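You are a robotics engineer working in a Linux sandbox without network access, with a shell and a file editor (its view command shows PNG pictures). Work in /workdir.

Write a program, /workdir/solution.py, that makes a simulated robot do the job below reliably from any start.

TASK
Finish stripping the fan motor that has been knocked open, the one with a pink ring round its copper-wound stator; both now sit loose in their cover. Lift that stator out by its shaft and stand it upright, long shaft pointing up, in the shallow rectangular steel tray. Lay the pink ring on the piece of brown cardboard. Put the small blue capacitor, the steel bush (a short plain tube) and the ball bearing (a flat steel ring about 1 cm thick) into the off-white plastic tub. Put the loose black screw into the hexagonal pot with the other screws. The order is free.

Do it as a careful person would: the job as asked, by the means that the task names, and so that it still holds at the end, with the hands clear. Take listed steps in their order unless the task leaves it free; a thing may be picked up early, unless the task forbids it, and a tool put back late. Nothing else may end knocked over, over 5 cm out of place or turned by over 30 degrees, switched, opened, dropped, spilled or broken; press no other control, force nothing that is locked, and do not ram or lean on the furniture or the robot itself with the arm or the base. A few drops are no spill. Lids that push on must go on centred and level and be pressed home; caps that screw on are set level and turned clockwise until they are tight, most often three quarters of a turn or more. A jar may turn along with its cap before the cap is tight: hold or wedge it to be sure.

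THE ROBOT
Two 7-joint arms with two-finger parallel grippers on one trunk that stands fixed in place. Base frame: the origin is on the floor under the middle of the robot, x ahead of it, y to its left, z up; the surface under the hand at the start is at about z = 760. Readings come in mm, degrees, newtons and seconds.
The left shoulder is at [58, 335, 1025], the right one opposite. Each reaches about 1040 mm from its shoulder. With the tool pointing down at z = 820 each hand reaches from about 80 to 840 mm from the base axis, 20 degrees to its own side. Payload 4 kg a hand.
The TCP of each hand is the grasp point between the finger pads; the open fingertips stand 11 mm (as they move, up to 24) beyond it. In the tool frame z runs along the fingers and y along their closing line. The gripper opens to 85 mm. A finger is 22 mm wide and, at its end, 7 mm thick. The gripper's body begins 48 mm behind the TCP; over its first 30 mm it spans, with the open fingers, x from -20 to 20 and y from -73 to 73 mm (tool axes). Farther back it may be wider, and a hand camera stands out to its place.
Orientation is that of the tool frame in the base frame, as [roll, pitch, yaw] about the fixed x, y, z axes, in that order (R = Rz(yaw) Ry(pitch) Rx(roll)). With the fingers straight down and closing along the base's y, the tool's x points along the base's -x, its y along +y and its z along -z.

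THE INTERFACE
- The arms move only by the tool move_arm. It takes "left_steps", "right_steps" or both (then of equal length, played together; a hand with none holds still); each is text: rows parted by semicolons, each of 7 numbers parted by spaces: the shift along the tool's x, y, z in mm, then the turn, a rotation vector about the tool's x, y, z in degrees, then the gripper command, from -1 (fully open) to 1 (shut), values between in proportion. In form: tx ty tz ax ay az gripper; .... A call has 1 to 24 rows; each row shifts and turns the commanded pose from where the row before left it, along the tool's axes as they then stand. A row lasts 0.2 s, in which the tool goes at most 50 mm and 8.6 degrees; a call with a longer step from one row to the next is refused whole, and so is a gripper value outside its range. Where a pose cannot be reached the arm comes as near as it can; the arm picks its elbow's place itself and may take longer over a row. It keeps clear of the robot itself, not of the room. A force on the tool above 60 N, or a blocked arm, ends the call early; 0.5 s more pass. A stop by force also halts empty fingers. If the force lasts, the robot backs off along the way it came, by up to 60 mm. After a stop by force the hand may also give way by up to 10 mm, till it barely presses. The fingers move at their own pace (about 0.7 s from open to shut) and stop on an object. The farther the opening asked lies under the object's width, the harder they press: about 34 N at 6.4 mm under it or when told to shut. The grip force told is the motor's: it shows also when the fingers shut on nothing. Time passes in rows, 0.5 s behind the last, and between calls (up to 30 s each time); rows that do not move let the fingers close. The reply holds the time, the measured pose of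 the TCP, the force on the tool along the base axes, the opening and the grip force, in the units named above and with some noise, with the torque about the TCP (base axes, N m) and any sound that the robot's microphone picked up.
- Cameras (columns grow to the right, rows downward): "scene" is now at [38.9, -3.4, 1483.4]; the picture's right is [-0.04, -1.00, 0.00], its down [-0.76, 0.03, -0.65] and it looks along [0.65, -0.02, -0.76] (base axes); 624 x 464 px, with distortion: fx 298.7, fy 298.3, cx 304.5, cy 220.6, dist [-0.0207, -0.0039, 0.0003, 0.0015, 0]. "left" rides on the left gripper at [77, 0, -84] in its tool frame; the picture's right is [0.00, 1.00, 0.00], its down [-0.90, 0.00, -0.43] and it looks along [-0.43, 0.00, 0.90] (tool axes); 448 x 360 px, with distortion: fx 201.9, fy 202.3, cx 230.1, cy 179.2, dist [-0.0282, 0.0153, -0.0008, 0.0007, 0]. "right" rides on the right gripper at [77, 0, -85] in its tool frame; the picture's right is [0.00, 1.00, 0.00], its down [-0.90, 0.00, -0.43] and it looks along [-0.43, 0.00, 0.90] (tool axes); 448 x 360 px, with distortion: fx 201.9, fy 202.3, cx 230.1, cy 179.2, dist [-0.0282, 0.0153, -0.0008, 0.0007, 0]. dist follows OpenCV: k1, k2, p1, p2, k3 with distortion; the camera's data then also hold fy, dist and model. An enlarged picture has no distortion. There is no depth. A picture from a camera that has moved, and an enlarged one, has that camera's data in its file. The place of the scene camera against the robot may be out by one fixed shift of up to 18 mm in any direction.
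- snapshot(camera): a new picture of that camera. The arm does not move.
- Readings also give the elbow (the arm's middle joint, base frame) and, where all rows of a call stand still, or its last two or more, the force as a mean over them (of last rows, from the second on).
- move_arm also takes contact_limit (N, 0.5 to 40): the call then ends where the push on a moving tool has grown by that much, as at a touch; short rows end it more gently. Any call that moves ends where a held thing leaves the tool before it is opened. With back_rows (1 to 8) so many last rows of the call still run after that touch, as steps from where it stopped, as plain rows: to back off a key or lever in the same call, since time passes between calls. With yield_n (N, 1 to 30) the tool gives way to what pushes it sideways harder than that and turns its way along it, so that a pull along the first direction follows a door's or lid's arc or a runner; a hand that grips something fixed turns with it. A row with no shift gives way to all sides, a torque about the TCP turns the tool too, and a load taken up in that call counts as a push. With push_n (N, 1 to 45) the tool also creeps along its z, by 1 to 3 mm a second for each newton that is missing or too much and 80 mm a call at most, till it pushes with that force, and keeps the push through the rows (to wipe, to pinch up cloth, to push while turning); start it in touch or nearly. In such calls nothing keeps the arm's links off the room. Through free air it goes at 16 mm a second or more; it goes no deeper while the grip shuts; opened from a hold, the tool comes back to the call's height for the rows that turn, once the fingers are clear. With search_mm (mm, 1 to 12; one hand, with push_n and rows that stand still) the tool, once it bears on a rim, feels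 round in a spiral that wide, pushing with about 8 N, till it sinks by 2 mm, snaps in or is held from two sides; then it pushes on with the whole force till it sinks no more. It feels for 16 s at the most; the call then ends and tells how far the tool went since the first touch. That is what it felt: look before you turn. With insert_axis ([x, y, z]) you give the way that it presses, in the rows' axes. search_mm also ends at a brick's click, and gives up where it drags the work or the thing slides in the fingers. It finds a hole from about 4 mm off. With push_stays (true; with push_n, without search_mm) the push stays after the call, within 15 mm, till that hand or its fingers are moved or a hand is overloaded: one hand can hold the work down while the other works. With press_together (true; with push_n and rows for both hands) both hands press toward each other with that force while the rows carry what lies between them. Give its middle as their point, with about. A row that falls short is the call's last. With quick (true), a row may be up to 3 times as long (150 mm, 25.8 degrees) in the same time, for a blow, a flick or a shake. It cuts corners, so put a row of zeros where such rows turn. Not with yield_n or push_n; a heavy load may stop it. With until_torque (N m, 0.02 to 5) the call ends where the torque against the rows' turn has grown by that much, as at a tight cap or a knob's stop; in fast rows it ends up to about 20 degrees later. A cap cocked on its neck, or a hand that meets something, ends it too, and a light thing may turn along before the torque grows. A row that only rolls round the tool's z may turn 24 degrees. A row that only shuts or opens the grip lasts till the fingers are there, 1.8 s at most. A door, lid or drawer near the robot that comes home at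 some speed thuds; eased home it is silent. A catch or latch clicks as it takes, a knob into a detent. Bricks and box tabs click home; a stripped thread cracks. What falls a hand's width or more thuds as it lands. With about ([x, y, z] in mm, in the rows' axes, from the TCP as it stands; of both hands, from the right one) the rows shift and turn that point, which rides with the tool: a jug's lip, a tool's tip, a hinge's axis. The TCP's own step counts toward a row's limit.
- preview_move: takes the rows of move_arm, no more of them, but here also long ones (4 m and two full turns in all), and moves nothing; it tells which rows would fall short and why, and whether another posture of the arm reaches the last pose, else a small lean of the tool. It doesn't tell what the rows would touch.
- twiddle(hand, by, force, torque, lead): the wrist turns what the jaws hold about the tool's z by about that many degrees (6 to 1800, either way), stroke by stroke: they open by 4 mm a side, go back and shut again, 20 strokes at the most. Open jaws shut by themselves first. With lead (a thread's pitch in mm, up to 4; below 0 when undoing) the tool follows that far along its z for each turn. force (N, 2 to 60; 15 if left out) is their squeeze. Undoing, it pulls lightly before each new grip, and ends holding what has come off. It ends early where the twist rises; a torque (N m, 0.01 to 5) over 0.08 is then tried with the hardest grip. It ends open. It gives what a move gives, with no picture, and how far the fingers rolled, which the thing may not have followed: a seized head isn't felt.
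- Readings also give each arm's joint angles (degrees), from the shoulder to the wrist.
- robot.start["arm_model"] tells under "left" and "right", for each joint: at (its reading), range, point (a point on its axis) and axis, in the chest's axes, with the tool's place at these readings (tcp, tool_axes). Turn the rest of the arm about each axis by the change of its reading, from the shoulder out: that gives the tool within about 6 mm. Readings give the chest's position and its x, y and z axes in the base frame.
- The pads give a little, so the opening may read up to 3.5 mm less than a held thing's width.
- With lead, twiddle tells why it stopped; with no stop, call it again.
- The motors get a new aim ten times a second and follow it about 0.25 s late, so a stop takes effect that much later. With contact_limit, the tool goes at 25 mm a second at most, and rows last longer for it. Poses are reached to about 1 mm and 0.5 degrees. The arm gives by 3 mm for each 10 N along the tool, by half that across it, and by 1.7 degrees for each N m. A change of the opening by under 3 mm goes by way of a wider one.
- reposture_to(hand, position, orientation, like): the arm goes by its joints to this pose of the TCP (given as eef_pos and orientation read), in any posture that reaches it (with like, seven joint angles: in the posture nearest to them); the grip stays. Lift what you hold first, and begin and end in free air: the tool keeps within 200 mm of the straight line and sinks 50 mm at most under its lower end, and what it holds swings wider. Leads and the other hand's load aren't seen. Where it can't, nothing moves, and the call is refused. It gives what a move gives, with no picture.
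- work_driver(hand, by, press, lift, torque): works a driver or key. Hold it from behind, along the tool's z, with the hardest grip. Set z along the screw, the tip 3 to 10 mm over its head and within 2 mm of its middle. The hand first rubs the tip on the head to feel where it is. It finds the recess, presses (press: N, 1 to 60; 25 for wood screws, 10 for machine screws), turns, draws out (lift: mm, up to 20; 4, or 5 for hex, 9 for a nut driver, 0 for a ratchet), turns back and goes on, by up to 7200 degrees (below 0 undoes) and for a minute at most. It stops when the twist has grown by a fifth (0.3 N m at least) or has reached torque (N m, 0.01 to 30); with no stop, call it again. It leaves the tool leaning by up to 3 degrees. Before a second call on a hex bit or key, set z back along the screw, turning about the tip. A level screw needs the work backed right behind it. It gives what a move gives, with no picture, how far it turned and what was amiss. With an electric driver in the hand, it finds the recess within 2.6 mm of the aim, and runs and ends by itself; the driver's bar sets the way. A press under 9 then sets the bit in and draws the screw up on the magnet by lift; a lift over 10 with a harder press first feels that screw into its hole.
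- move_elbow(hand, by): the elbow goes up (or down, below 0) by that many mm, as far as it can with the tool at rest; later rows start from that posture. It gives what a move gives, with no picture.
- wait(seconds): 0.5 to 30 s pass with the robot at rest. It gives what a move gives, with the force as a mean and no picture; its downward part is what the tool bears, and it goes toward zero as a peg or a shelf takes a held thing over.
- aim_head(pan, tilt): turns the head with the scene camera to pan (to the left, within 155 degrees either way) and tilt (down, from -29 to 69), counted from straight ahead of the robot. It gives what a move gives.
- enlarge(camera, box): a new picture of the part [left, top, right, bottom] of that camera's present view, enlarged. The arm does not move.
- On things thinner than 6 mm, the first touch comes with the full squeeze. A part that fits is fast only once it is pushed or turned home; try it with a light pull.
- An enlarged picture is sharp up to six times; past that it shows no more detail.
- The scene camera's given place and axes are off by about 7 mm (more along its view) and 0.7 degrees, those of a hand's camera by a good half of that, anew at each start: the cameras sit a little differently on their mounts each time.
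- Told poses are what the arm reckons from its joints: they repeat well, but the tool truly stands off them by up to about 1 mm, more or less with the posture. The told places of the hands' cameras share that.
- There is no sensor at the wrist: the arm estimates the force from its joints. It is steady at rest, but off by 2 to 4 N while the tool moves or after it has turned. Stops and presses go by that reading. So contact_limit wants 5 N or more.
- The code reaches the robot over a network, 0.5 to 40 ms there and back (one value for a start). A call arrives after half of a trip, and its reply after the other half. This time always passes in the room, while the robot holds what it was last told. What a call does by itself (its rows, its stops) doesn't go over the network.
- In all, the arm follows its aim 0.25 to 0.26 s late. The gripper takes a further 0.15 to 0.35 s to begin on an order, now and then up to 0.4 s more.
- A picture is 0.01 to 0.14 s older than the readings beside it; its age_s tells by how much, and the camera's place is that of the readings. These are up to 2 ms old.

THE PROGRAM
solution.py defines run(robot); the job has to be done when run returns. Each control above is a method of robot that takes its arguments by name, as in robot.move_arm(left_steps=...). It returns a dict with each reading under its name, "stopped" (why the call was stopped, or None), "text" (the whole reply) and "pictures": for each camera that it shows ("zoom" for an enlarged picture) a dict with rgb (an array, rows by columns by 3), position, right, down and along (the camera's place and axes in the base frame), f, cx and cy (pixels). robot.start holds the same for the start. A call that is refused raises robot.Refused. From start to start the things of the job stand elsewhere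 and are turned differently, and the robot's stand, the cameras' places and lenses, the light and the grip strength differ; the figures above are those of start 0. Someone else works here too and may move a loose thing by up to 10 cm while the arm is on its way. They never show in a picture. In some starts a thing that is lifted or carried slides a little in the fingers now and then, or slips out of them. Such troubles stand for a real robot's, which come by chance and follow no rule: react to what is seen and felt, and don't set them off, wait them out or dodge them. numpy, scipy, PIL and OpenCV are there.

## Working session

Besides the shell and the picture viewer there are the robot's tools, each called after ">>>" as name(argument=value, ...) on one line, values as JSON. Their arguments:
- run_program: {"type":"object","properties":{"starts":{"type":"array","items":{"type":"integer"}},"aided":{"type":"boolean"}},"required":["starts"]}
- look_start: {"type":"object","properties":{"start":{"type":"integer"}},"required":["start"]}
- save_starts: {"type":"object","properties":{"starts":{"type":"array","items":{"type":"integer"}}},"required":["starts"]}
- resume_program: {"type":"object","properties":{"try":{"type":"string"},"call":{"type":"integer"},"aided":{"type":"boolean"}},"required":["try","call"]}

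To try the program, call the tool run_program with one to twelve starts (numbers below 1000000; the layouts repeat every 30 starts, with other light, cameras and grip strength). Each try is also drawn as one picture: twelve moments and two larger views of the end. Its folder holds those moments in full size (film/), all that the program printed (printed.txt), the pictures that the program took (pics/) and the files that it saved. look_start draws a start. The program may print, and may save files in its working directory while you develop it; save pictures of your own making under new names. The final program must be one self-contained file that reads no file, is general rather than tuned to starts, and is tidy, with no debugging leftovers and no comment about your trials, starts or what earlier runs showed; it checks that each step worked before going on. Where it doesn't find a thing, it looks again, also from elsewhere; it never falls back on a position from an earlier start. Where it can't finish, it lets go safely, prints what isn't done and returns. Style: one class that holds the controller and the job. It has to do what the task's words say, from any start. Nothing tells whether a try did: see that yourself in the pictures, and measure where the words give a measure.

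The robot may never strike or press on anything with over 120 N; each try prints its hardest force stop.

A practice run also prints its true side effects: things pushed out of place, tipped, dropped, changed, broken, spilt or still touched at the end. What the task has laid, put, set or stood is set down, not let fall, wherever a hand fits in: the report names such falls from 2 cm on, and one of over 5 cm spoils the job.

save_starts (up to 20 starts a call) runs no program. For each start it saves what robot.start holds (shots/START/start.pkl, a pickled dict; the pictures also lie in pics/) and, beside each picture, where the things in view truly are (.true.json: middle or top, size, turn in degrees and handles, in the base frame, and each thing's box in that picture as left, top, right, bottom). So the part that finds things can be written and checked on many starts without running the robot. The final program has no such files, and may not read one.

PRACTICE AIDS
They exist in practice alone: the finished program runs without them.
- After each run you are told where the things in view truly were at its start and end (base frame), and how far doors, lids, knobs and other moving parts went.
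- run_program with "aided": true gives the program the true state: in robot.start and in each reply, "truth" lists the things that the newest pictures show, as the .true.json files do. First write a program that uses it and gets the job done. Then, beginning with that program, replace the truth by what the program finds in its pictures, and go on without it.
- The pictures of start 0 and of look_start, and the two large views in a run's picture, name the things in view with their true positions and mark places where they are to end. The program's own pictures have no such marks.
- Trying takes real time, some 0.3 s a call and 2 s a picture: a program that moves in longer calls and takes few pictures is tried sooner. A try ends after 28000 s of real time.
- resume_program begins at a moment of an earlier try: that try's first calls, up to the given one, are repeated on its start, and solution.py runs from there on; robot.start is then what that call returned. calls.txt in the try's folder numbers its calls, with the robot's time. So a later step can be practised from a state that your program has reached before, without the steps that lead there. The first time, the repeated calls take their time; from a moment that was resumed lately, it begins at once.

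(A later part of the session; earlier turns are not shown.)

View /workdir/tmp/a.png

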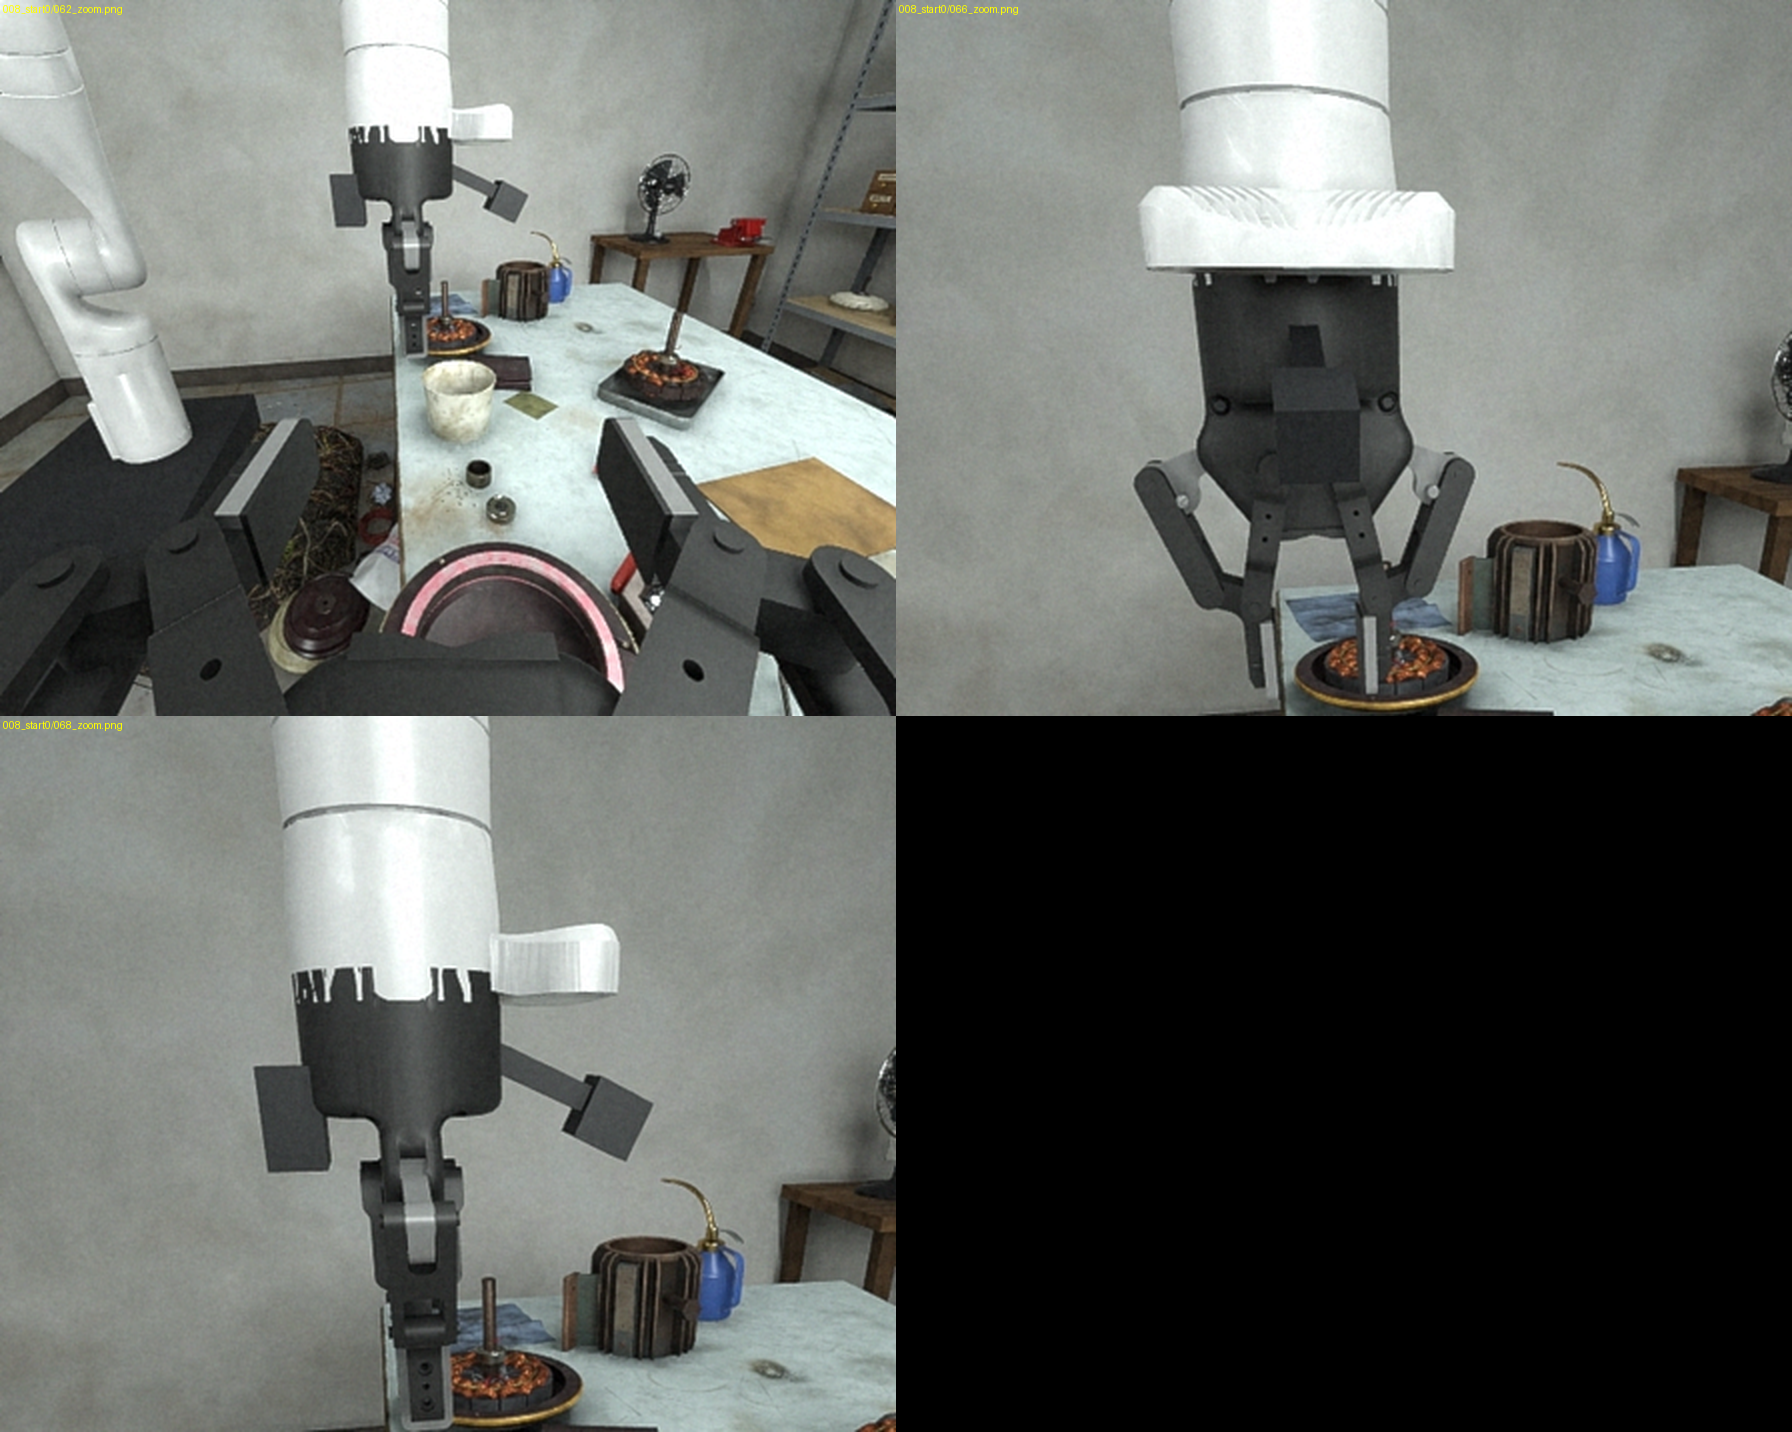

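```bash
cd /workdir && cat > dev/aided.py <<'E'
import numpy as np, pickle, time
from scipy.spatial.transform import Rotation

BENCH=760.; SAFE=1000.; UP=np.array([0,0,1.]); SIDE={'left':1,'right':-1}
NAMES=dict(stator='burnt fan stator',tray='parts tray',ring='old fan rotor ring',cardboard='cardboard piece',capacitor='old capacitor',tub='plastic tub',bush='steel bush',bearing='ball bearing',screw='thick cover screw',pot='hexagonal pot',cover='rewound fan bottom cover')
def unit(v): return v/np.linalg.norm(v)
def turn(seq,a): return Rotation.from_euler(seq,a,degrees=True).as_matrix()
def pointing(heading,tilt): return turn('xyz',[180,-tilt,heading])
def wrap(a,period=360): return (a+period/2)%period-period/2
def at(xy,z): return np.array([xy[0],xy[1],z],float)

class Job:
    def __init__(s,robot):
        s.robot=robot; s.now=robot.start; s.aim={h:s.pose(h) for h in SIDE}; s.opening={h:85. if s.now[h+'_grip_force']<5 else 0 for h in SIDE}
        s.shoulder={h:np.array([60,330.*m,1025]) for h,m in SIDE.items()}; s.links=(421.,314.6,309.5)
        s.T={}; s.log=[]; s.note(robot.start)
    def note(s,rep):
        if 'clock' in rep: s.now=rep
        for t in rep.get('truth',[]):
            for k,n in NAMES.items():
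                if t['name']==n and not (k=='tray' and 'top' not in t):
                    c=np.array(t.get('centre',t.get('top')))
                    if k in s.T and np.linalg.norm(c-s.T[k]['c'])>6 and k!=getattr(s,'held',None): print('  MOVED',k,s.T[k]['c'],c,s.now['clock'])
                    s.T[k]=dict(t,c=c)
        return rep
    def call(s,name,**k):
        rep=s.note(getattr(s.robot,name)(**k))
        ex={a:v for a,v in rep.items() if not a.startswith(('left_','right_','chest','head','text','clock','truth','pictures','left joints','right joints','stops so','taken')) and v and 'times' not in a}
        if ex: print('   ',name,ex)
        return rep
    def say(s,h,m):
        L=s.now; print(m,'|',L['clock'],L[h+'_eef_pos'],'err',np.round(L[h+'_eef_pos']-s.aim[h][0],1),'F',L[h+'_contact_force'],'w',L[h+'_width'],L[h+'_grip_force'],'q',np.round(L[h+'_joint angles']).astype(int),'E',np.round(L[h+'_elbow']).astype(int))
    def show(s,*ks):
        for k in ks: print('    TRUTH',k,s.T[k]['c'],s.T[k]['yaw'],s.T[k].get('tilt'),s.T[k].get('foot_top_z'))
    def pose(s,h): return np.array(s.now[h+'_eef_pos']),turn('xyz',s.now[h+'_orientation'])
    def posture(s,h,p,R,swivel):
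        a,b,c=s.links; S=s.shoulder[h]; W=p-c*R[:,2]; d=np.linalg.norm(W-S)
        if not 255<d<a+b-8: return None
        u=(W-S)/d; x=(a*a-b*b+d*d)/(2*d); top=unit(UP-u*u[2]); out=np.cross(top,u)*SIDE[h]; sw=np.radians(swivel)
        E=S+u*x+np.sqrt(a*a-x*x)*(np.cos(sw)*top+np.sin(sw)*out)
        z=unit(E-S); f=unit(W-E); y=unit(np.cross(z,f))
        q=np.r_[Rotation.from_matrix(np.c_[np.cross(y,z),y,z]).as_euler('ZYZ',degrees=True),np.degrees(np.arccos(z@f)),
                Rotation.from_matrix(np.c_[np.cross(y,f),y,f].T@R@turn('z',180)).as_euler('ZYZ',degrees=True)]
        m=SIDE[h]; q*=[-m,1,m,1,m,1,m]
        flip=wrap(q*[1,1,1,1,1,-1,1]+[0,0,0,0,180,0,180])
        q=min((q,flip),key=lambda v:max(abs(v[4]),abs(v[6])))
        return q,E
    def torque(s,h,p,R,E,mass,centre):
        S=s.shoulder[h]; W=p-s.links[2]*R[:,2]
        moment=1.98*(E-S)+1.98*(W-S)+1.01*(p-S)+mass*(centre-S)
        return 9.81e-3*moment[:2]@unit((E-S)[:2])
    def moves(s,goals,speed=200,**k):
        legs={h:(np.array(p,float)-s.aim[h][0],Rotation.from_matrix(s.aim[h][1].T@R).as_rotvec(degrees=True)) for h,(p,R) in goals.items()}
        need=max(max(np.linalg.norm(d)/(.2*speed),np.linalg.norm(v)/8) for d,v in legs.values())
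        steps=np.ones(max(1,int(np.ceil(need)))) if 'contact_limit' in k or need<.3 else np.r_[.35,.7,np.ones(max(0,int(np.ceil(need-2.1)))),.7,.35]
        steps/=steps.sum()
        for chunk in np.array_split(steps,int(np.ceil(len(steps)/24))):
            rows={h:[] for h in legs}; before=dict(s.aim)
            for f in chunk:
                for h,(d,v) in legs.items():
                    p,R=s.aim[h]; rows[h].append(' '.join('%.4f'%x for x in (*(R.T@d*f),*(v*f),1-2*s.opening[h]/85)))
                    s.aim[h]=p+d*f,R@Rotation.from_rotvec(v*f,degrees=True).as_matrix()
            rep=s.call('move_arm',**{h+'_steps':';'.join(r) for h,r in rows.items()},**k)
            if rep['stopped']:
                for h,(d,v) in legs.items():
                    if "row's line" in rep['stopped'] and np.linalg.norm(v)<.1:
                        u=unit(d); s.aim[h]=before[h][0]+u*(u@(s.pose(h)[0]-before[h][0])),before[h][1]
                    else: s.aim[h]=s.pose(h)
                return rep['stopped']
    def move(s,h,p,R=None,speed=200,**k):
        r=s.moves({h:(p,s.aim[h][1] if R is None else R)},speed,**k); s.say(h,'move'); return r
    def shift(s,h,d,**k): return s.move(h,s.aim[h][0]+d,**k)
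    def grip(s,hands,w):
        hands=[hands] if isinstance(hands,str) else hands
        for h in hands: s.opening[h]=w
        s.call('move_arm',**{h+'_steps':'0 0 0 0 0 0 %.4f'%(1-2*w/85) for h in hands})
        for h in hands: s.say(h,'grip %.0f'%w)
    def travel(s,h,p,R,swivel=40):
        p0,R0=s.aim[h]
        if p0[2]<SAFE-1: s.move(h,at(p0,SAFE))
        top=at(p,max(p[2],SAFE)); q,_=s.posture(h,top,R,swivel)
        s.call('reposture_to',hand=h,position=top.tolist(),orientation=Rotation.from_matrix(R).as_euler('xyz',degrees=True).tolist(),like=q.tolist())
        s.aim[h]=top,R; s.say(h,'travel %s'%q.round().astype(int))
        if p[2]<SAFE: s.move(h,p)
    def park(s,h): s.travel(h,np.array([300,SIDE[h]*620,1100.]),pointing(SIDE[h]*20,0),25)
    def picture(s,cam,points,label):
        lens=s.robot.start['pictures'][cam] if cam!='scene' else s.head
        if cam=='scene': pos,ax=lens['position'],np.array([lens[k] for k in ('right','down','along')])
        else:
            p,R=s.pose(cam); pos=p+R@[77,0,-84]; ax=np.array([[0,1,0],[-.9025,0,-.4307],[-.4307,0,.9025]])@R.T
        c=(points-pos)@ax.T; uv=c[:,:2]/np.maximum(c[:,2:],1)*lens['f']+[lens['cx'],lens['cy']]
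        size=lens['rgb'].shape[1::-1]; box=np.r_[np.clip(uv.min(0),0,size),np.clip(uv.max(0),0,size)]
        pic=s.call('enlarge',camera=cam,box=[int(v) for v in box])['pictures']['zoom']
        s.keep(pic,cam,label); return pic
    def keep(s,pic,cam,label):
        s.log.append(dict(pic=pic,cam=cam,label=label,truth=dict(s.T),now={k:v for k,v in s.now.items() if k not in('pictures','truth','text')}))
    def around(s,c,r):
        a=np.linspace(0,2*np.pi,16,endpoint=False); return c+r*np.c_[np.cos(a),np.sin(a),0*a]
    def survey(s):
        for h in SIDE: s.park(h)
        s.call('aim_head',pan=0,tilt=50); s.head=s.call('snapshot',camera='scene')['pictures']['scene']; s.keep(s.head,'scene','head')
        L=s.head; P=np.array([[x,y,BENCH] for x in (310,1120) for y in (-640,680)]); c=(P-L['position'])@np.array([L[k] for k in ('right','down','along')]).T
        uv=c[:,:2]/c[:,2:]*L['f']+[L['cx'],L['cy']]; lo=np.clip(uv.min(0),0,[624,464]); hi=np.clip(uv.max(0),0,[624,464])
        us=np.linspace(lo[0],hi[0],4); vs=np.linspace(lo[1],hi[1],3)
        for j in range(2):
            for i in range(3):
                s.keep(s.call('enlarge',camera='scene',box=[int(us[i]),int(vs[j]),min(624,int(us[i+1])+2),int(vs[j+1])+2])['pictures']['zoom'],'scene','tile')
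    def bearing_to(s,h,c): d=c-s.shoulder[h]; return np.degrees(np.arctan2(d[1],d[0]))
    def view_pose(s,h,c,heading=None):
        heading=s.bearing_to(h,c) if heading is None else heading
        for tilt in range(12,60,4):
            R=pointing(heading,tilt); ray=pointing(heading,tilt-12)[:,2]; cam=R@[77,0,-84]
            p=c-ray*(SAFE+cam[2]-c[2])/-ray[2]-cam
            if s.posture(h,p+20*R[:,0],R,40): return p,R
    def look(s,h,k,r=140):
        c=s.T[k]['c']+np.r_[np.random.uniform(-8,8,2),0]
        s.travel(h,*s.view_pose(h,c)); s.picture(h,s.around(c,r),'look '+k); return s.T[k]['c']
    def calibrate(s,h):
        c=at(s.T['ring']['c'],805); b=s.bearing_to(h,c)
        for heading,tilt,ray,z in ((-75,10,(.35,-.3),SAFE),(0,40,(0,-.25),SAFE),(0,0,(0,-.2),1100),(75,10,(-.35,-.3),SAFE)):
            R=pointing(b+heading,tilt); d=R@np.array([[0,1,0],[-.9025,0,-.4307],[-.4307,0,.9025]]).T@[*ray,1]; cam=R@[77,0,-84]
            s.travel(h,c-d*(z+cam[2]-c[2])/-d[2]-cam,R); s.picture(h,s.around(c,115),'calib')
    def part(s,h,k,goal,heading,tilt):
        s.grip(h,85); c=s.look(h,k); t=s.T[k]
        width=dict(bearing=35,bush=33,capacitor=20,screw=10)[k]; tip=dict(bearing=2.5,bush=8,capacitor=3,screw=1)[k]
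        b=s.bearing_to(h,c); d=s.T['tub']['c']-c
        yaw=t['yaw'] if k in('capacitor','screw') else np.degrees(np.arctan2(d[1],d[0]))
        yaw=b+wrap(yaw-b,180)
        for lean in range(0,40,5):
            R=turn('z',b)@turn('y',-lean)@turn('z',-b)@pointing(yaw,0)
            if s.posture(h,at(c,880)+15*R[:,2],R,40): break
        low=min((R@[x,y,23.7])[2] for x in(-11,11) for y in (-width/2-7,width/2+7))
        s.grip(h,width+14)
        z=BENCH+tip-low; g=at(c-R[:,2]*(z-c[2])/-R[2,2],z)
        s.move(h,g+100*UP,R); s.picture(h,s.around(c,60),'hover '+k)
        s.move(h,g+35*UP); s.picture(h,s.around(c,45),'near '+k)
        if np.linalg.norm(s.T[k]['c']-c)>4: print('AGAIN'); return s.part(h,k,goal,heading,tilt)
        s.move(h,g,speed=25,contact_limit=8); s.grip(h,0); s.held=k; w=s.now[h+'_width']
        lost=s.move(h,at(g,g[2]+(105 if goal=='tub' else 65)),speed=100)
        G=s.T[goal]['c']; rim=847 if goal=='tub' else 800
        R=pointing(s.bearing_to(h,G)+heading,tilt)
        lost=lost or s.move(h,at(G,rim)-R[:,2]*55,R,speed=150)
        if lost: s.held=None; print('LOST'); s.call('snapshot',camera=h); s.show(k); return s.part(h,k,goal,heading,tilt)
        s.picture(h,s.around(at(G,rim),75),'held '+goal); s.show(k)
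        if np.linalg.norm(s.T[goal]['c']-G)>3: G=s.T[goal]['c']; s.move(h,at(G,rim)-R[:,2]*55,R,speed=150)
        s.move(h,at(G,rim)+R[:,2]*(15 if goal=='tub' else -25),speed=60)
        s.move(h,at(G,rim)+R[:,2]*(60 if goal=='tub' else 15),speed=10,contact_limit=6)
        print('DEPTH',k,(s.pose(h)[0]-at(G,rim))@R[:,2]); s.call('snapshot',camera=h); s.show(k,goal)
        s.shift(h,-R[:,2]*(5 if goal=='tub' else 2)); s.grip(h,w+6)
        s.move(h,at(G,rim)-R[:,2]*55,speed=80); s.picture(h,s.around(at(G,rim),75),'after '+goal); s.show(k,goal); s.held=None
        s.grip(h,85); s.look(h,goal)
    def far_pose(s,h,centre,offset,tilt,mass):
        b=s.bearing_to(h,centre); out=[]
        for heading in np.arange(-40,41,5)+b:
            R=pointing(heading,tilt); p=centre-R@offset
            for sw in range(40,91,5):
                r=s.posture(h,p+50*UP,R,sw)
                if r and r[1][2]>1090: out.append((s.torque(h,p+50*UP,R,r[1],mass,centre),heading,sw))
        t,heading,sw=min(out); print('FAR',t,heading-b,sw); R=pointing(heading,tilt); return centre-R@offset,R,sw
    def carry_far(s,h,k,goal,centre,offset,tilt,mass,lift):
        p,R,sw=s.far_pose(h,centre,offset,tilt,mass)
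        back=unit(at(p-s.shoulder[h],0)); w=p+lift*UP-back*90
        if s.move(h,w,R,speed=130): return 'lost'
        E=s.posture(h,w,R,sw)[1]; s.call('move_elbow',hand=h,by=float(E[2]-s.now[h+'_elbow'][2])); s.say(h,'elbow %s'%E.round())
        s.picture(h,s.around(s.T[goal]['c'],170),'held '+goal); s.show(k,goal)
        if s.move(h,p+lift*UP,R,speed=80): return 'lost'
        print('TORQUE',s.torque(h,*s.pose(h),np.array(s.now[h+'_elbow']),mass,centre))
        s.picture(h,s.around(s.T[goal]['c'],170),'held2 '+goal); s.show(k,goal)
        p=p+at(s.T[goal]['c']-s.T[k]['c'],0)
        s.move(h,p+25*UP,speed=60); s.move(h,p-8*UP,speed=10,contact_limit=6); s.call('snapshot',camera=h); s.show(k,goal)
        s.grip(h,40 if k=='stator' else 28); s.shift(h,-R[:,2]*70 if k=='stator' else 45*UP,speed=80); s.shift(h,-back*100+30*UP); s.grip(h,85); s.look(h,goal,190); s.show(k,goal); s.held=None
    def stator(s):
        h='left'; s.look(h,'tray',220); c=s.look(h,'stator'); R=pointing(s.bearing_to(h,c)-35,68)
        g=at(c,c[2]+43)-5*R[:,2]; s.travel(h,g+75*UP,R,55); s.picture(h,s.around(at(c,805),110),'hover stator'); s.grip(h,50); s.move(h,g,speed=80); s.grip(h,0); s.held='stator'
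        s.picture(h,s.around(at(c,805),110),'grip stator')
        if s.shift(h,58*UP,speed=40) or s.carry_far(h,'stator','tray',at(s.T['tray']['c'],764),R.T@(at(c,764)-g),68,1.,50):
            s.held=None; print('LOST'); s.grip(h,85); s.call('snapshot',camera=h); s.show('stator'); s.stator()
    def unseat(s):
        c=s.look('left','ring'); goals={}
        for h,m in SIDE.items():
            R=pointing(-90*m,25); goals[h]=at(c,797)+75*R[:,1]-R@[-11,0,23.7]+[0,5*m,0],R
            s.travel(h,goals[h][0]+60*UP,R)
        s.grip(list(SIDE),28)
        both=lambda d,**k:(s.moves({h:(p+d,R) for h,(p,R) in goals.items()},**k),[s.say(h,'both') for h in SIDE])[0]
        both(15*UP,speed=80); both(0*UP,speed=20,contact_limit=8); s.grip(list(SIDE),0); s.held='ring'
        both(24*UP,speed=25); s.call('snapshot',camera='scene'); s.show('ring','cover'); both([0,45,24],speed=50); both([0,45,16],speed=15)
        s.grip(list(SIDE),28); both([0,45,80],speed=100); s.park('right'); s.grip('left',85); s.look('left','ring'); s.show('ring','cover'); s.held=None
    def ring(s):
        h='left'; s.look(h,'cardboard',220); c=s.look(h,'ring'); R=pointing(s.bearing_to(h,c)-40,55); foot=at(c,c[2]-12.5)
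        g=foot+2*UP+75*R[:,1]-R@[-11,0,23.7]; s.grip(h,30); s.travel(h,g+60*UP,R,55); s.picture(h,s.around(c,110),'hover ring')
        s.move(h,g+28*UP); s.move(h,g,speed=20,contact_limit=8); s.grip(h,0); s.held='ring'
        lost=s.move(h,at(g,g[2]+820-foot[2]),speed=30); s.picture(h,s.around(c,110),'grip ring'); s.show('ring')
        if lost or s.carry_far(h,'ring','cardboard',at(s.T['cardboard']['c'],765),R.T@(foot-g),55,.6,55):
            s.held=None; print('LOST'); s.grip(h,85); s.call('snapshot',camera=h); s.show('ring'); s.ring()
    def run(s):
        s.survey(); s.calibrate('right'); s.look('right','pot'); s.part('right','screw','pot',0,0); s.park('right')
        s.calibrate('left'); s.look('left','tub')
        s.part('left','bearing','tub',60,-17); s.part('left','bush','tub',-60,-17); s.part('left','capacitor','tub',0,17)
        s.stator(); s.unseat(); s.ring(); s.survey(); s.show(*NAMES)

def run(robot):
    j=Job(robot); t=time.time()
    try: j.run()
    finally: pickle.dump(j.log,open('log.pkl','wb')); print('real',time.time()-t); print(' '*1500)
E
cp dev/aided.py solution.py
```

```text
(no output)
```

>>> run_program(starts=[0], aided=true)

```text
start 0: the program crashed; ended at 23 s after 12 calls; force stops 0; side effects: none; picture: runs/009_start0/film.png
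truly, at the start (base frame, mm): burnt fan stator middle [500.0, -70.0, 837.0], turned -90.0 degrees; parts tray top [895.0, 315.0, 764.0], turned -143.0 degrees; old fan rotor ring middle [500.0, -70.0, 792.0], turned -90.0 degrees; cardboard piece middle [894.0, 37.0, 762.0], turned 5.0 degrees; old capacitor middle [698.0, 130.0, 770.0], turned 171.0 degrees; plastic tub middle [520.0, 270.0, 803.0], turned -90.0 degrees; steel bush middle [526.0, 150.0, 770.0], turned -7.0 degrees; ball bearing middle [540.0, 92.0, 765.0], turned -176.0 degrees; thick cover screw middle [519.0, -388.0, 765.0], turned -110.0 degrees; hexagonal pot middle [657.0, -65.0, 780.0], turned -84.0 degrees; rewound fan bottom cover middle [500.0, -70.0, 778.0], turned -90.0 degrees; long screwdriver middle [552.0, -212.0, 773.0], turned 41.0 degrees; long-nose pliers handle middle [543.0, -282.0, 764.0], turned to 24.0 degrees (shut 0.0, open 24.0); claw hammer middle [526.0, -337.0, 784.0], turned -162.0 degrees; long-nose pliers middle [579.0, -288.0, 764.0], turned 68.0 degrees; short screwdriver middle [675.0, -152.0, 770.0], turned 52.0 degrees
truly, at the end (base frame, mm): burnt fan stator middle [500.0, -70.0, 837.0], turned -90.0 degrees; parts tray top [895.0, 315.0, 764.0], turned -143.0 degrees; old fan rotor ring middle [500.0, -70.0, 792.0], turned -90.0 degrees; cardboard piece middle [894.0, 37.0, 762.0], turned 5.0 degrees; old capacitor middle [698.0, 130.0, 770.0], turned 171.0 degrees; plastic tub middle [520.0, 270.0, 803.0], turned -90.0 degrees; steel bush middle [526.0, 150.0, 770.0], turned -7.0 degrees; ball bearing middle [540.0, 92.0, 765.0], turned -176.0 degrees; hexagonal pot middle [657.0, -65.0, 780.0], turned -84.0 degrees; rewound fan bottom cover middle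 [500.0, -70.0, 778.0], turned -90.0 degrees; thin screwdriver middle [679.0, 24.0, 766.0], turned 37.0 degrees; short screwdriver middle [675.0, -152.0, 770.0], turned 52.0 degrees; combination pliers handle middle [730.0, -158.0, 767.0], turned to 0.0 degrees (shut 0.0, open 32.0); slot insulating paper middle [650.0, 312.0, 760.0], its own corners [[605.0, 327.0, 760.0], [645.0, 264.0, 760.0], [696.0, 297.0, 760.0], [655.0, 360.0, 760.0]], 100% lying open; long screwdriver middle [552.0, -212.0, 773.0], turned 41.0 degrees; combination pliers middle [749.0, -164.0, 767.0], turned 36.0 degrees
truly, parts that move: long-nose pliers handle turns from 0 (shut) to 24 (open) degrees: 24 at the start, 24 to 24 on the way, 24 at the end; combination pliers handle turns from 0 (shut) to 32 (open) degrees: 0 at the start, 0 to 0 on the way, 0 at the end
0.1] F [-0.6, -1.0, 3.3] w 85.3 0.2 q [  25   50  -52   53   46   94 -108] E [ 352 -201 1299]
real 34.838637351989746
                                                                                                                                                                                                                                                                                                                                                                                                                                                                                                                                                                                                                                                                                                                                                                                                                                                                                                                                                                                                                                                                                                                                                                                                                                                                                                                                                                                                                                                                            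                                                                                
Traceback (most recent call last):
  File "solution.py", line 203, in run
    try: j.run()
         ~~~~~^^
  File "solution.py", line 196, in run
    s.survey(); s.calibrate('right'); s.look('right','pot'); s.part('right','screw','pot',0,0); s.park('right')
                ~~~~~~~~~~~^^^^^^^^^
  File "solution.py", line 122, in calibrate
    s.travel(h,c-d*(z+cam[2]-c[2])/-d[2]-cam,R); s.picture(h,s.around(c,115),'calib')
    ~~~~~~~~^^^^^^^^^^^^^^^^^^^^^^^^^^^^^^^^^^^
  File "solution.py", line 81, in travel
    top=at(p,max(p[2],SAFE)); q,_=s.posture(h,top,R,swivel)
                              ^^^
TypeError: cannot unpack non-iterable NoneType object
```

```bash
cd /workdir && head -20 runs/009_start0/printed.txt | cut -c1-300; cat > dev/t2.py <<'E'
import sys; sys.path.insert(0,'dev')
from aided import *
class Rb: start=pickle.load(open('shots/0/start.pkl','rb'))
s=Job(Rb())
for h in SIDE:
  for c in ([500,-70,805],[450,30,805],[500,30,805],[450,-70,805]):
    c=np.array(c,float); b=s.bearing_to(h,c)
    for heading,tilt,ray,z in ((-75,10,(.35,-.3),SAFE),(0,30,(0,-.15),SAFE),(0,5,(0,-.35),1080),(75,10,(-.35,-.3),SAFE)):
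        R=pointing(b+heading,tilt); d=R@np.array([[0,1,0],[-.9025,0,-.4307],[-.4307,0,.9025]]).T@[*ray,1]; cam=R@[77,0,-84]
        p=c-d*(z+cam[2]-c[2])/-d[2]-cam; r=s.posture(h,p,R,40)
        print(h,c,p.round(),np.linalg.norm(p-309*R[:,2]-s.shoulder[h]).round(),r and r[0].round())
E
python3 dev/t2.py
```

```text
travel [-103   18  -72   87   17   87   11] | 7.5 [300.2, 620.1, 1100.3] err [0.2 0.1 0.3] F [-6.4, -0.8, -0.8] w 85.3 0.0 q [-99  19 -67  86  17  87  12] E [  30  460 1424]
travel [-103   18  -72   87   17   87   11] | 14.7 [300.3, -619.8, 1100.4] err [0.3 0.2 0.4] F [-0.5, -1.5, 3.7] w 85.3 0.1 q [-100   19  -68   86   18   87   12] E [  29 -460 1424]
travel [  25   48  -51   55   45   93 -108] | 22.6 [520.4, 47.4, 999.9] err [ 0.1  0.6 -0.1] F [-0.6, -1.0, 3.3] w 85.3 0.2 q [  25   50  -52   53   46   94 -108] E [ 352 -201 1299]
real 34.838637351989746
                                                                                                                                                                                                                                                                                                            
Traceback (most recent call last):
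  File "solution.py", line 203, in run
    try: j.run()
         ~~~~~^^
  File "solution.py", line 196, in run
    s.survey(); s.calibrate('right'); s.look('right','pot'); s.part('right','screw','pot',0,0); s.park('right')
                ~~~~~~~~~~~^^^^^^^^^
  File "solution.py", line 122, in calibrate
    s.travel(h,c-d*(z+cam[2]-c[2])/-d[2]-cam,R); s.picture(h,s.around(c,115),'calib')
    ~~~~~~~~^^^^^^^^^^^^^^^^^^^^^^^^^^^^^^^^^^^
  File "solution.py", line 81, in travel
left [500. -70. 805.] [ 618.  -55. 1000.] 728.0 None
left [500. -70. 805.] [ 429.   -6. 1000.] 421.0 [-15.  32. -84. 112.  60.  48. -54.]
left [500. -70. 805.] [ 454.  -29. 1080.] 623.0 [ 13.  37. -61.  65.  34.  90. -23.]
left [500. -70. 805.] [ 496. -188. 1000.] 728.0 None
left [450.  30. 805.] [ 566.   55. 1000.] 637.0 [  1.  46. -53.  61.  26.  84.  68.]
left [450.  30. 805.] [ 374.   88. 1000.] 343.0 [ -43.   29. -109.  127.   58.   47.  -59.]
left [450.  30. 805.] [ 401.   68. 1080.] 543.0 [-13.  29. -81.  86.  31.  85. -30.]
left [450.  30. 805.] [ 456.  -88. 1000.] 637.0 [  29.   46.  -53.   61.   45.   92. -111.]
left [500.  30. 805.] [ 614.   61. 1000.] 673.0 [  4.  51. -49.  48.  26.  89.  71.]
left [500.  30. 805.] [ 421.   84. 1000.] 372.0 [-36.  29. -98. 121.  59.  47. -58.]
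left [500.  30. 805.] [ 449.   65. 1080.] 573.0 [ -7.  31. -72.  78.  32.  86. -28.]
left [500.  30. 805.] [ 513.  -88. 1000.] 673.0 [  31.   51.  -49.   48.   45.   95. -105.]
left [450. -70. 805.] [ 568.  -62. 1000.] 696.0 [ 20.  54. -46.  38.  27.  94.  73.]
left [450. -70. 805.] [ 383.   -2. 1000.] 393.0 [-19.  30. -92. 117.  60.  47. -56.]
left [450. -70. 805.] [ 407.  -26. 1080.] 594.0 [ 10.  33. -67.  73.  33.  88. -26.]
left [450. -70. 805.] [ 439. -188. 1000.] 696.0 [  46.   54.  -46.   38.   46.   98. -101.]
right [500. -70. 805.] [ 520.   47. 1000.] 654.0 [  25.   48.  -51.   55.   45.   93. -108.]
right [500. -70. 805.] [ 418. -119. 1000.] 356.0 [ -45.   29. -104.  124.   59.   47.  -59.]
right [500. -70. 805.] [ 447. -101. 1080.] 557.0 [-15.  30. -77.  83.  32.  85. -29.]
right [500. -70. 805.] [ 612. -109. 1000.] 654.0 [ -3.  48. -51.  55.  26.  86.  69.]
right [450.  30. 805.] [ 445.  148. 1000.] 671.0 [  39.   51.  -49.   49.   45.   95. -105.]
right [450.  30. 805.] [ 380.  -35. 1000.] 371.0 [-28.  29. -99. 122.  59.  47. -58.]
right [450.  30. 805.] [ 405.  -12. 1080.] 572.0 [  1.  31. -73.  79.  32.  86. -28.]
right [450.  30. 805.] [ 568.   16. 1000.] 671.0 [ 12.  51. -49.  49.  26.  89.  71.]
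right [500.  30. 805.] [ 502.  149. 1000.] 705.0 [ 41.  56. -45.  33.  47. 100. -98.]
right [500.  30. 805.] [ 426.  -30. 1000.] 400.0 [-23.  31. -90. 116.  60.  47. -56.]
right [500.  30. 805.] [ 452.   -9. 1080.] 602.0 [  5.  34. -66.  71.  33.  88. -25.]
right [500.  30. 805.] [ 617.    9. 1000.] 705.0 [ 16.  56. -45.  33.  27.  96.  74.]
right [450. -70. 805.] [ 464.   48. 1000.] 617.0 [  23.   44.  -56.   67.   44.   90. -114.]
right [450. -70. 805.] [ 371. -123. 1000.] 327.0 [ -53.   28. -116.  130.   56.   47.  -60.]
right [450. -70. 805.] [ 399. -104. 1080.] 526.0 [-22.  28. -86.  90.  30.  84. -31.]
right [450. -70. 805.] [ 564. -102. 1000.] 617.0 [ -7.  44. -56.  67.  26.  82.  67.]
```

```bash
cd /workdir && python3 - <<'E'
s=open('dev/aided.py').read()
s=s.replace("((-75,10,(.35,-.3),SAFE),(0,40,(0,-.25),SAFE),(0,0,(0,-.2),1100),(75,10,(-.35,-.3),SAFE))","((-70,12,(-.3,-.3),SAFE),(0,35,(0,-.1),SAFE),(0,0,(0,-.35),1080),(70,12,(.3,-.3),SAFE))")
s=s.replace("def travel(s,h,p,R,swivel=40):","def travel(s,h,p,R,swivel=None):")
s=s.replace("""q,_=s.posture(h,top,R,swivel)
        s.call('reposture_to'""","""q,_=s.posture(h,top,R,swivel or 30)
        if swivel is None and abs(q[6]-s.now[h+'_joint angles'][6])<170 and np.trace(R0.T@R)>-.85: s.moves({h:(top,R)},245)
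        if swivel or np.linalg.norm(s.pose(h)[0]-top)>5 or np.trace(s.pose(h)[1].T@R)<2.995: print('REPOSTURE'); s.call('reposture_to'""")
open('dev/aided.py','w').write(s)
E
cp dev/aided.py solution.py
```

```text
(no output)
```

>>> run_program(starts=[0], aided=true)

```text
start 0: the program ran to its end; ended at 317 s after 217 calls; force stops 0; side effects: none; picture: runs/010_start0/film.png
truly, at the start (base frame, mm): burnt fan stator middle [500.0, -70.0, 837.0], turned -90.0 degrees; parts tray top [895.0, 315.0, 764.0], turned -143.0 degrees; old fan rotor ring middle [500.0, -70.0, 792.0], turned -90.0 degrees; cardboard piece middle [894.0, 37.0, 762.0], turned 5.0 degrees; old capacitor middle [698.0, 130.0, 770.0], turned 171.0 degrees; plastic tub middle [520.0, 270.0, 803.0], turned -90.0 degrees; steel bush middle [526.0, 150.0, 770.0], turned -7.0 degrees; ball bearing middle [540.0, 92.0, 765.0], turned -176.0 degrees; thick cover screw middle [519.0, -388.0, 765.0], turned -110.0 degrees; hexagonal pot middle [657.0, -65.0, 780.0], turned -84.0 degrees; rewound fan bottom cover middle [500.0, -70.0, 778.0], turned -90.0 degrees; long screwdriver middle [552.0, -212.0, 773.0], turned 41.0 degrees; long-nose pliers handle middle [543.0, -282.0, 764.0], turned to 24.0 degrees (shut 0.0, open 24.0); claw hammer middle [526.0, -337.0, 784.0], turned -162.0 degrees; long-nose pliers middle [579.0, -288.0, 764.0], turned 68.0 degrees; short screwdriver middle [675.0, -152.0, 770.0], turned 52.0 degrees
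truly, at the end (base frame, mm): burnt fan stator middle [895.0, 316.0, 836.0], turned -29.0 degrees; old fan rotor ring middle [896.0, 37.0, 777.0], turned -53.0 degrees; cardboard piece middle [894.0, 37.0, 762.0], turned 5.0 degrees; old capacitor middle [540.0, 262.0, 779.0], turned -168.0 degrees; plastic tub middle [519.0, 267.0, 803.0], turned -90.0 degrees; steel bush middle [511.0, 285.0, 774.0], turned 5.0 degrees; hexagonal pot middle [657.0, -65.0, 780.0], turned -84.0 degrees; steel pin middle [472.0, -611.0, 762.0], turned 60.0 degrees; winding wire middle [469.0, -558.0, 761.0]; rewound fan stator middle [540.0, 570.0, 837.0], turned -90.0 degrees; winding wire spool middle [536.0, -641.0, 787.0], turned -90.0 degrees; steel pin middle [498.0, -585.0, 762.0], turned 40.0 degrees; bunch of burnt copper wire middle [596.0, -491.0, 879.0], turned 180.0 degrees; burnt fan bottom cover middle [540.0, 570.0, 778.0], turned -70.0 degrees; bunch of burnt copper wire middle [596.0, -453.0, 879.0], turned 90.0 degrees; steel pin middle [526.0, -576.0, 762.0], turned 2.0 degrees
truly, parts that move: long-nose pliers handle turns from 0 (shut) to 24 (open) degrees: 24 at the start, 24 to 24 on the way, 24 at the end; combination pliers handle turns from 0 (shut) to 32 (open) degrees: 0 at the start, 0 to 0 on the way, 0 at the end; winder crank turns from 0 (shut) to 360 (open) degrees: 0 at the start, 0 to 0 on the way, 0 at the end
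-72   87   17   87   11] | 314.8 [300.1, 619.5, 1099.7] err [ 0.1 -0.5 -0.3] F [-0.6, -1.6, 0.0] w 85.3 0.0 q [-100   19  -68   86   18   87   12] E [  29  459 1424]
REPOSTURE
travel [-103   18  -72   87   17   87   11] | 315.5 [299.9, -619.7, 1099.8] err [-0.1  0.3 -0.2] F [-1.3, 1.2, 1.5] w 27.5 0.0 q [-100   19  -68   86   18   87   12] E [  29 -460 1424]
    TRUTH stator [895. 316. 836.] -29.0 0 [764.0, 909.0]
    TRUTH tray [895. 315. 764.] -143.0 None None
    TRUTH ring [896.  37. 777.] -53.0 0 [765.0, 790.0]
    TRUTH cardboard [894.  37. 762.] 5.0 0 [760.0, 765.0]
    TRUTH capacitor [540. 262. 779.] -168.0 22 [761.0, 797.0]
    TRUTH tub [519. 267. 803.] -90.0 0 [760.0, 847.0]
    TRUTH bush [511. 285. 774.] 5.0 0 [764.0, 784.0]
    TRUTH bearing [508. 251. 769.] -42.0 0 [764.0, 775.0]
    TRUTH screw [659. -62. 787.] -153.0 10 [780.0, 793.0]
    TRUTH pot [657. -65. 780.] -84.0 0 [760.0, 800.0]
    TRUTH cover [500. -70. 778.] -90.0 0 [760.0, 796.0]
real 499.17717576026917
```

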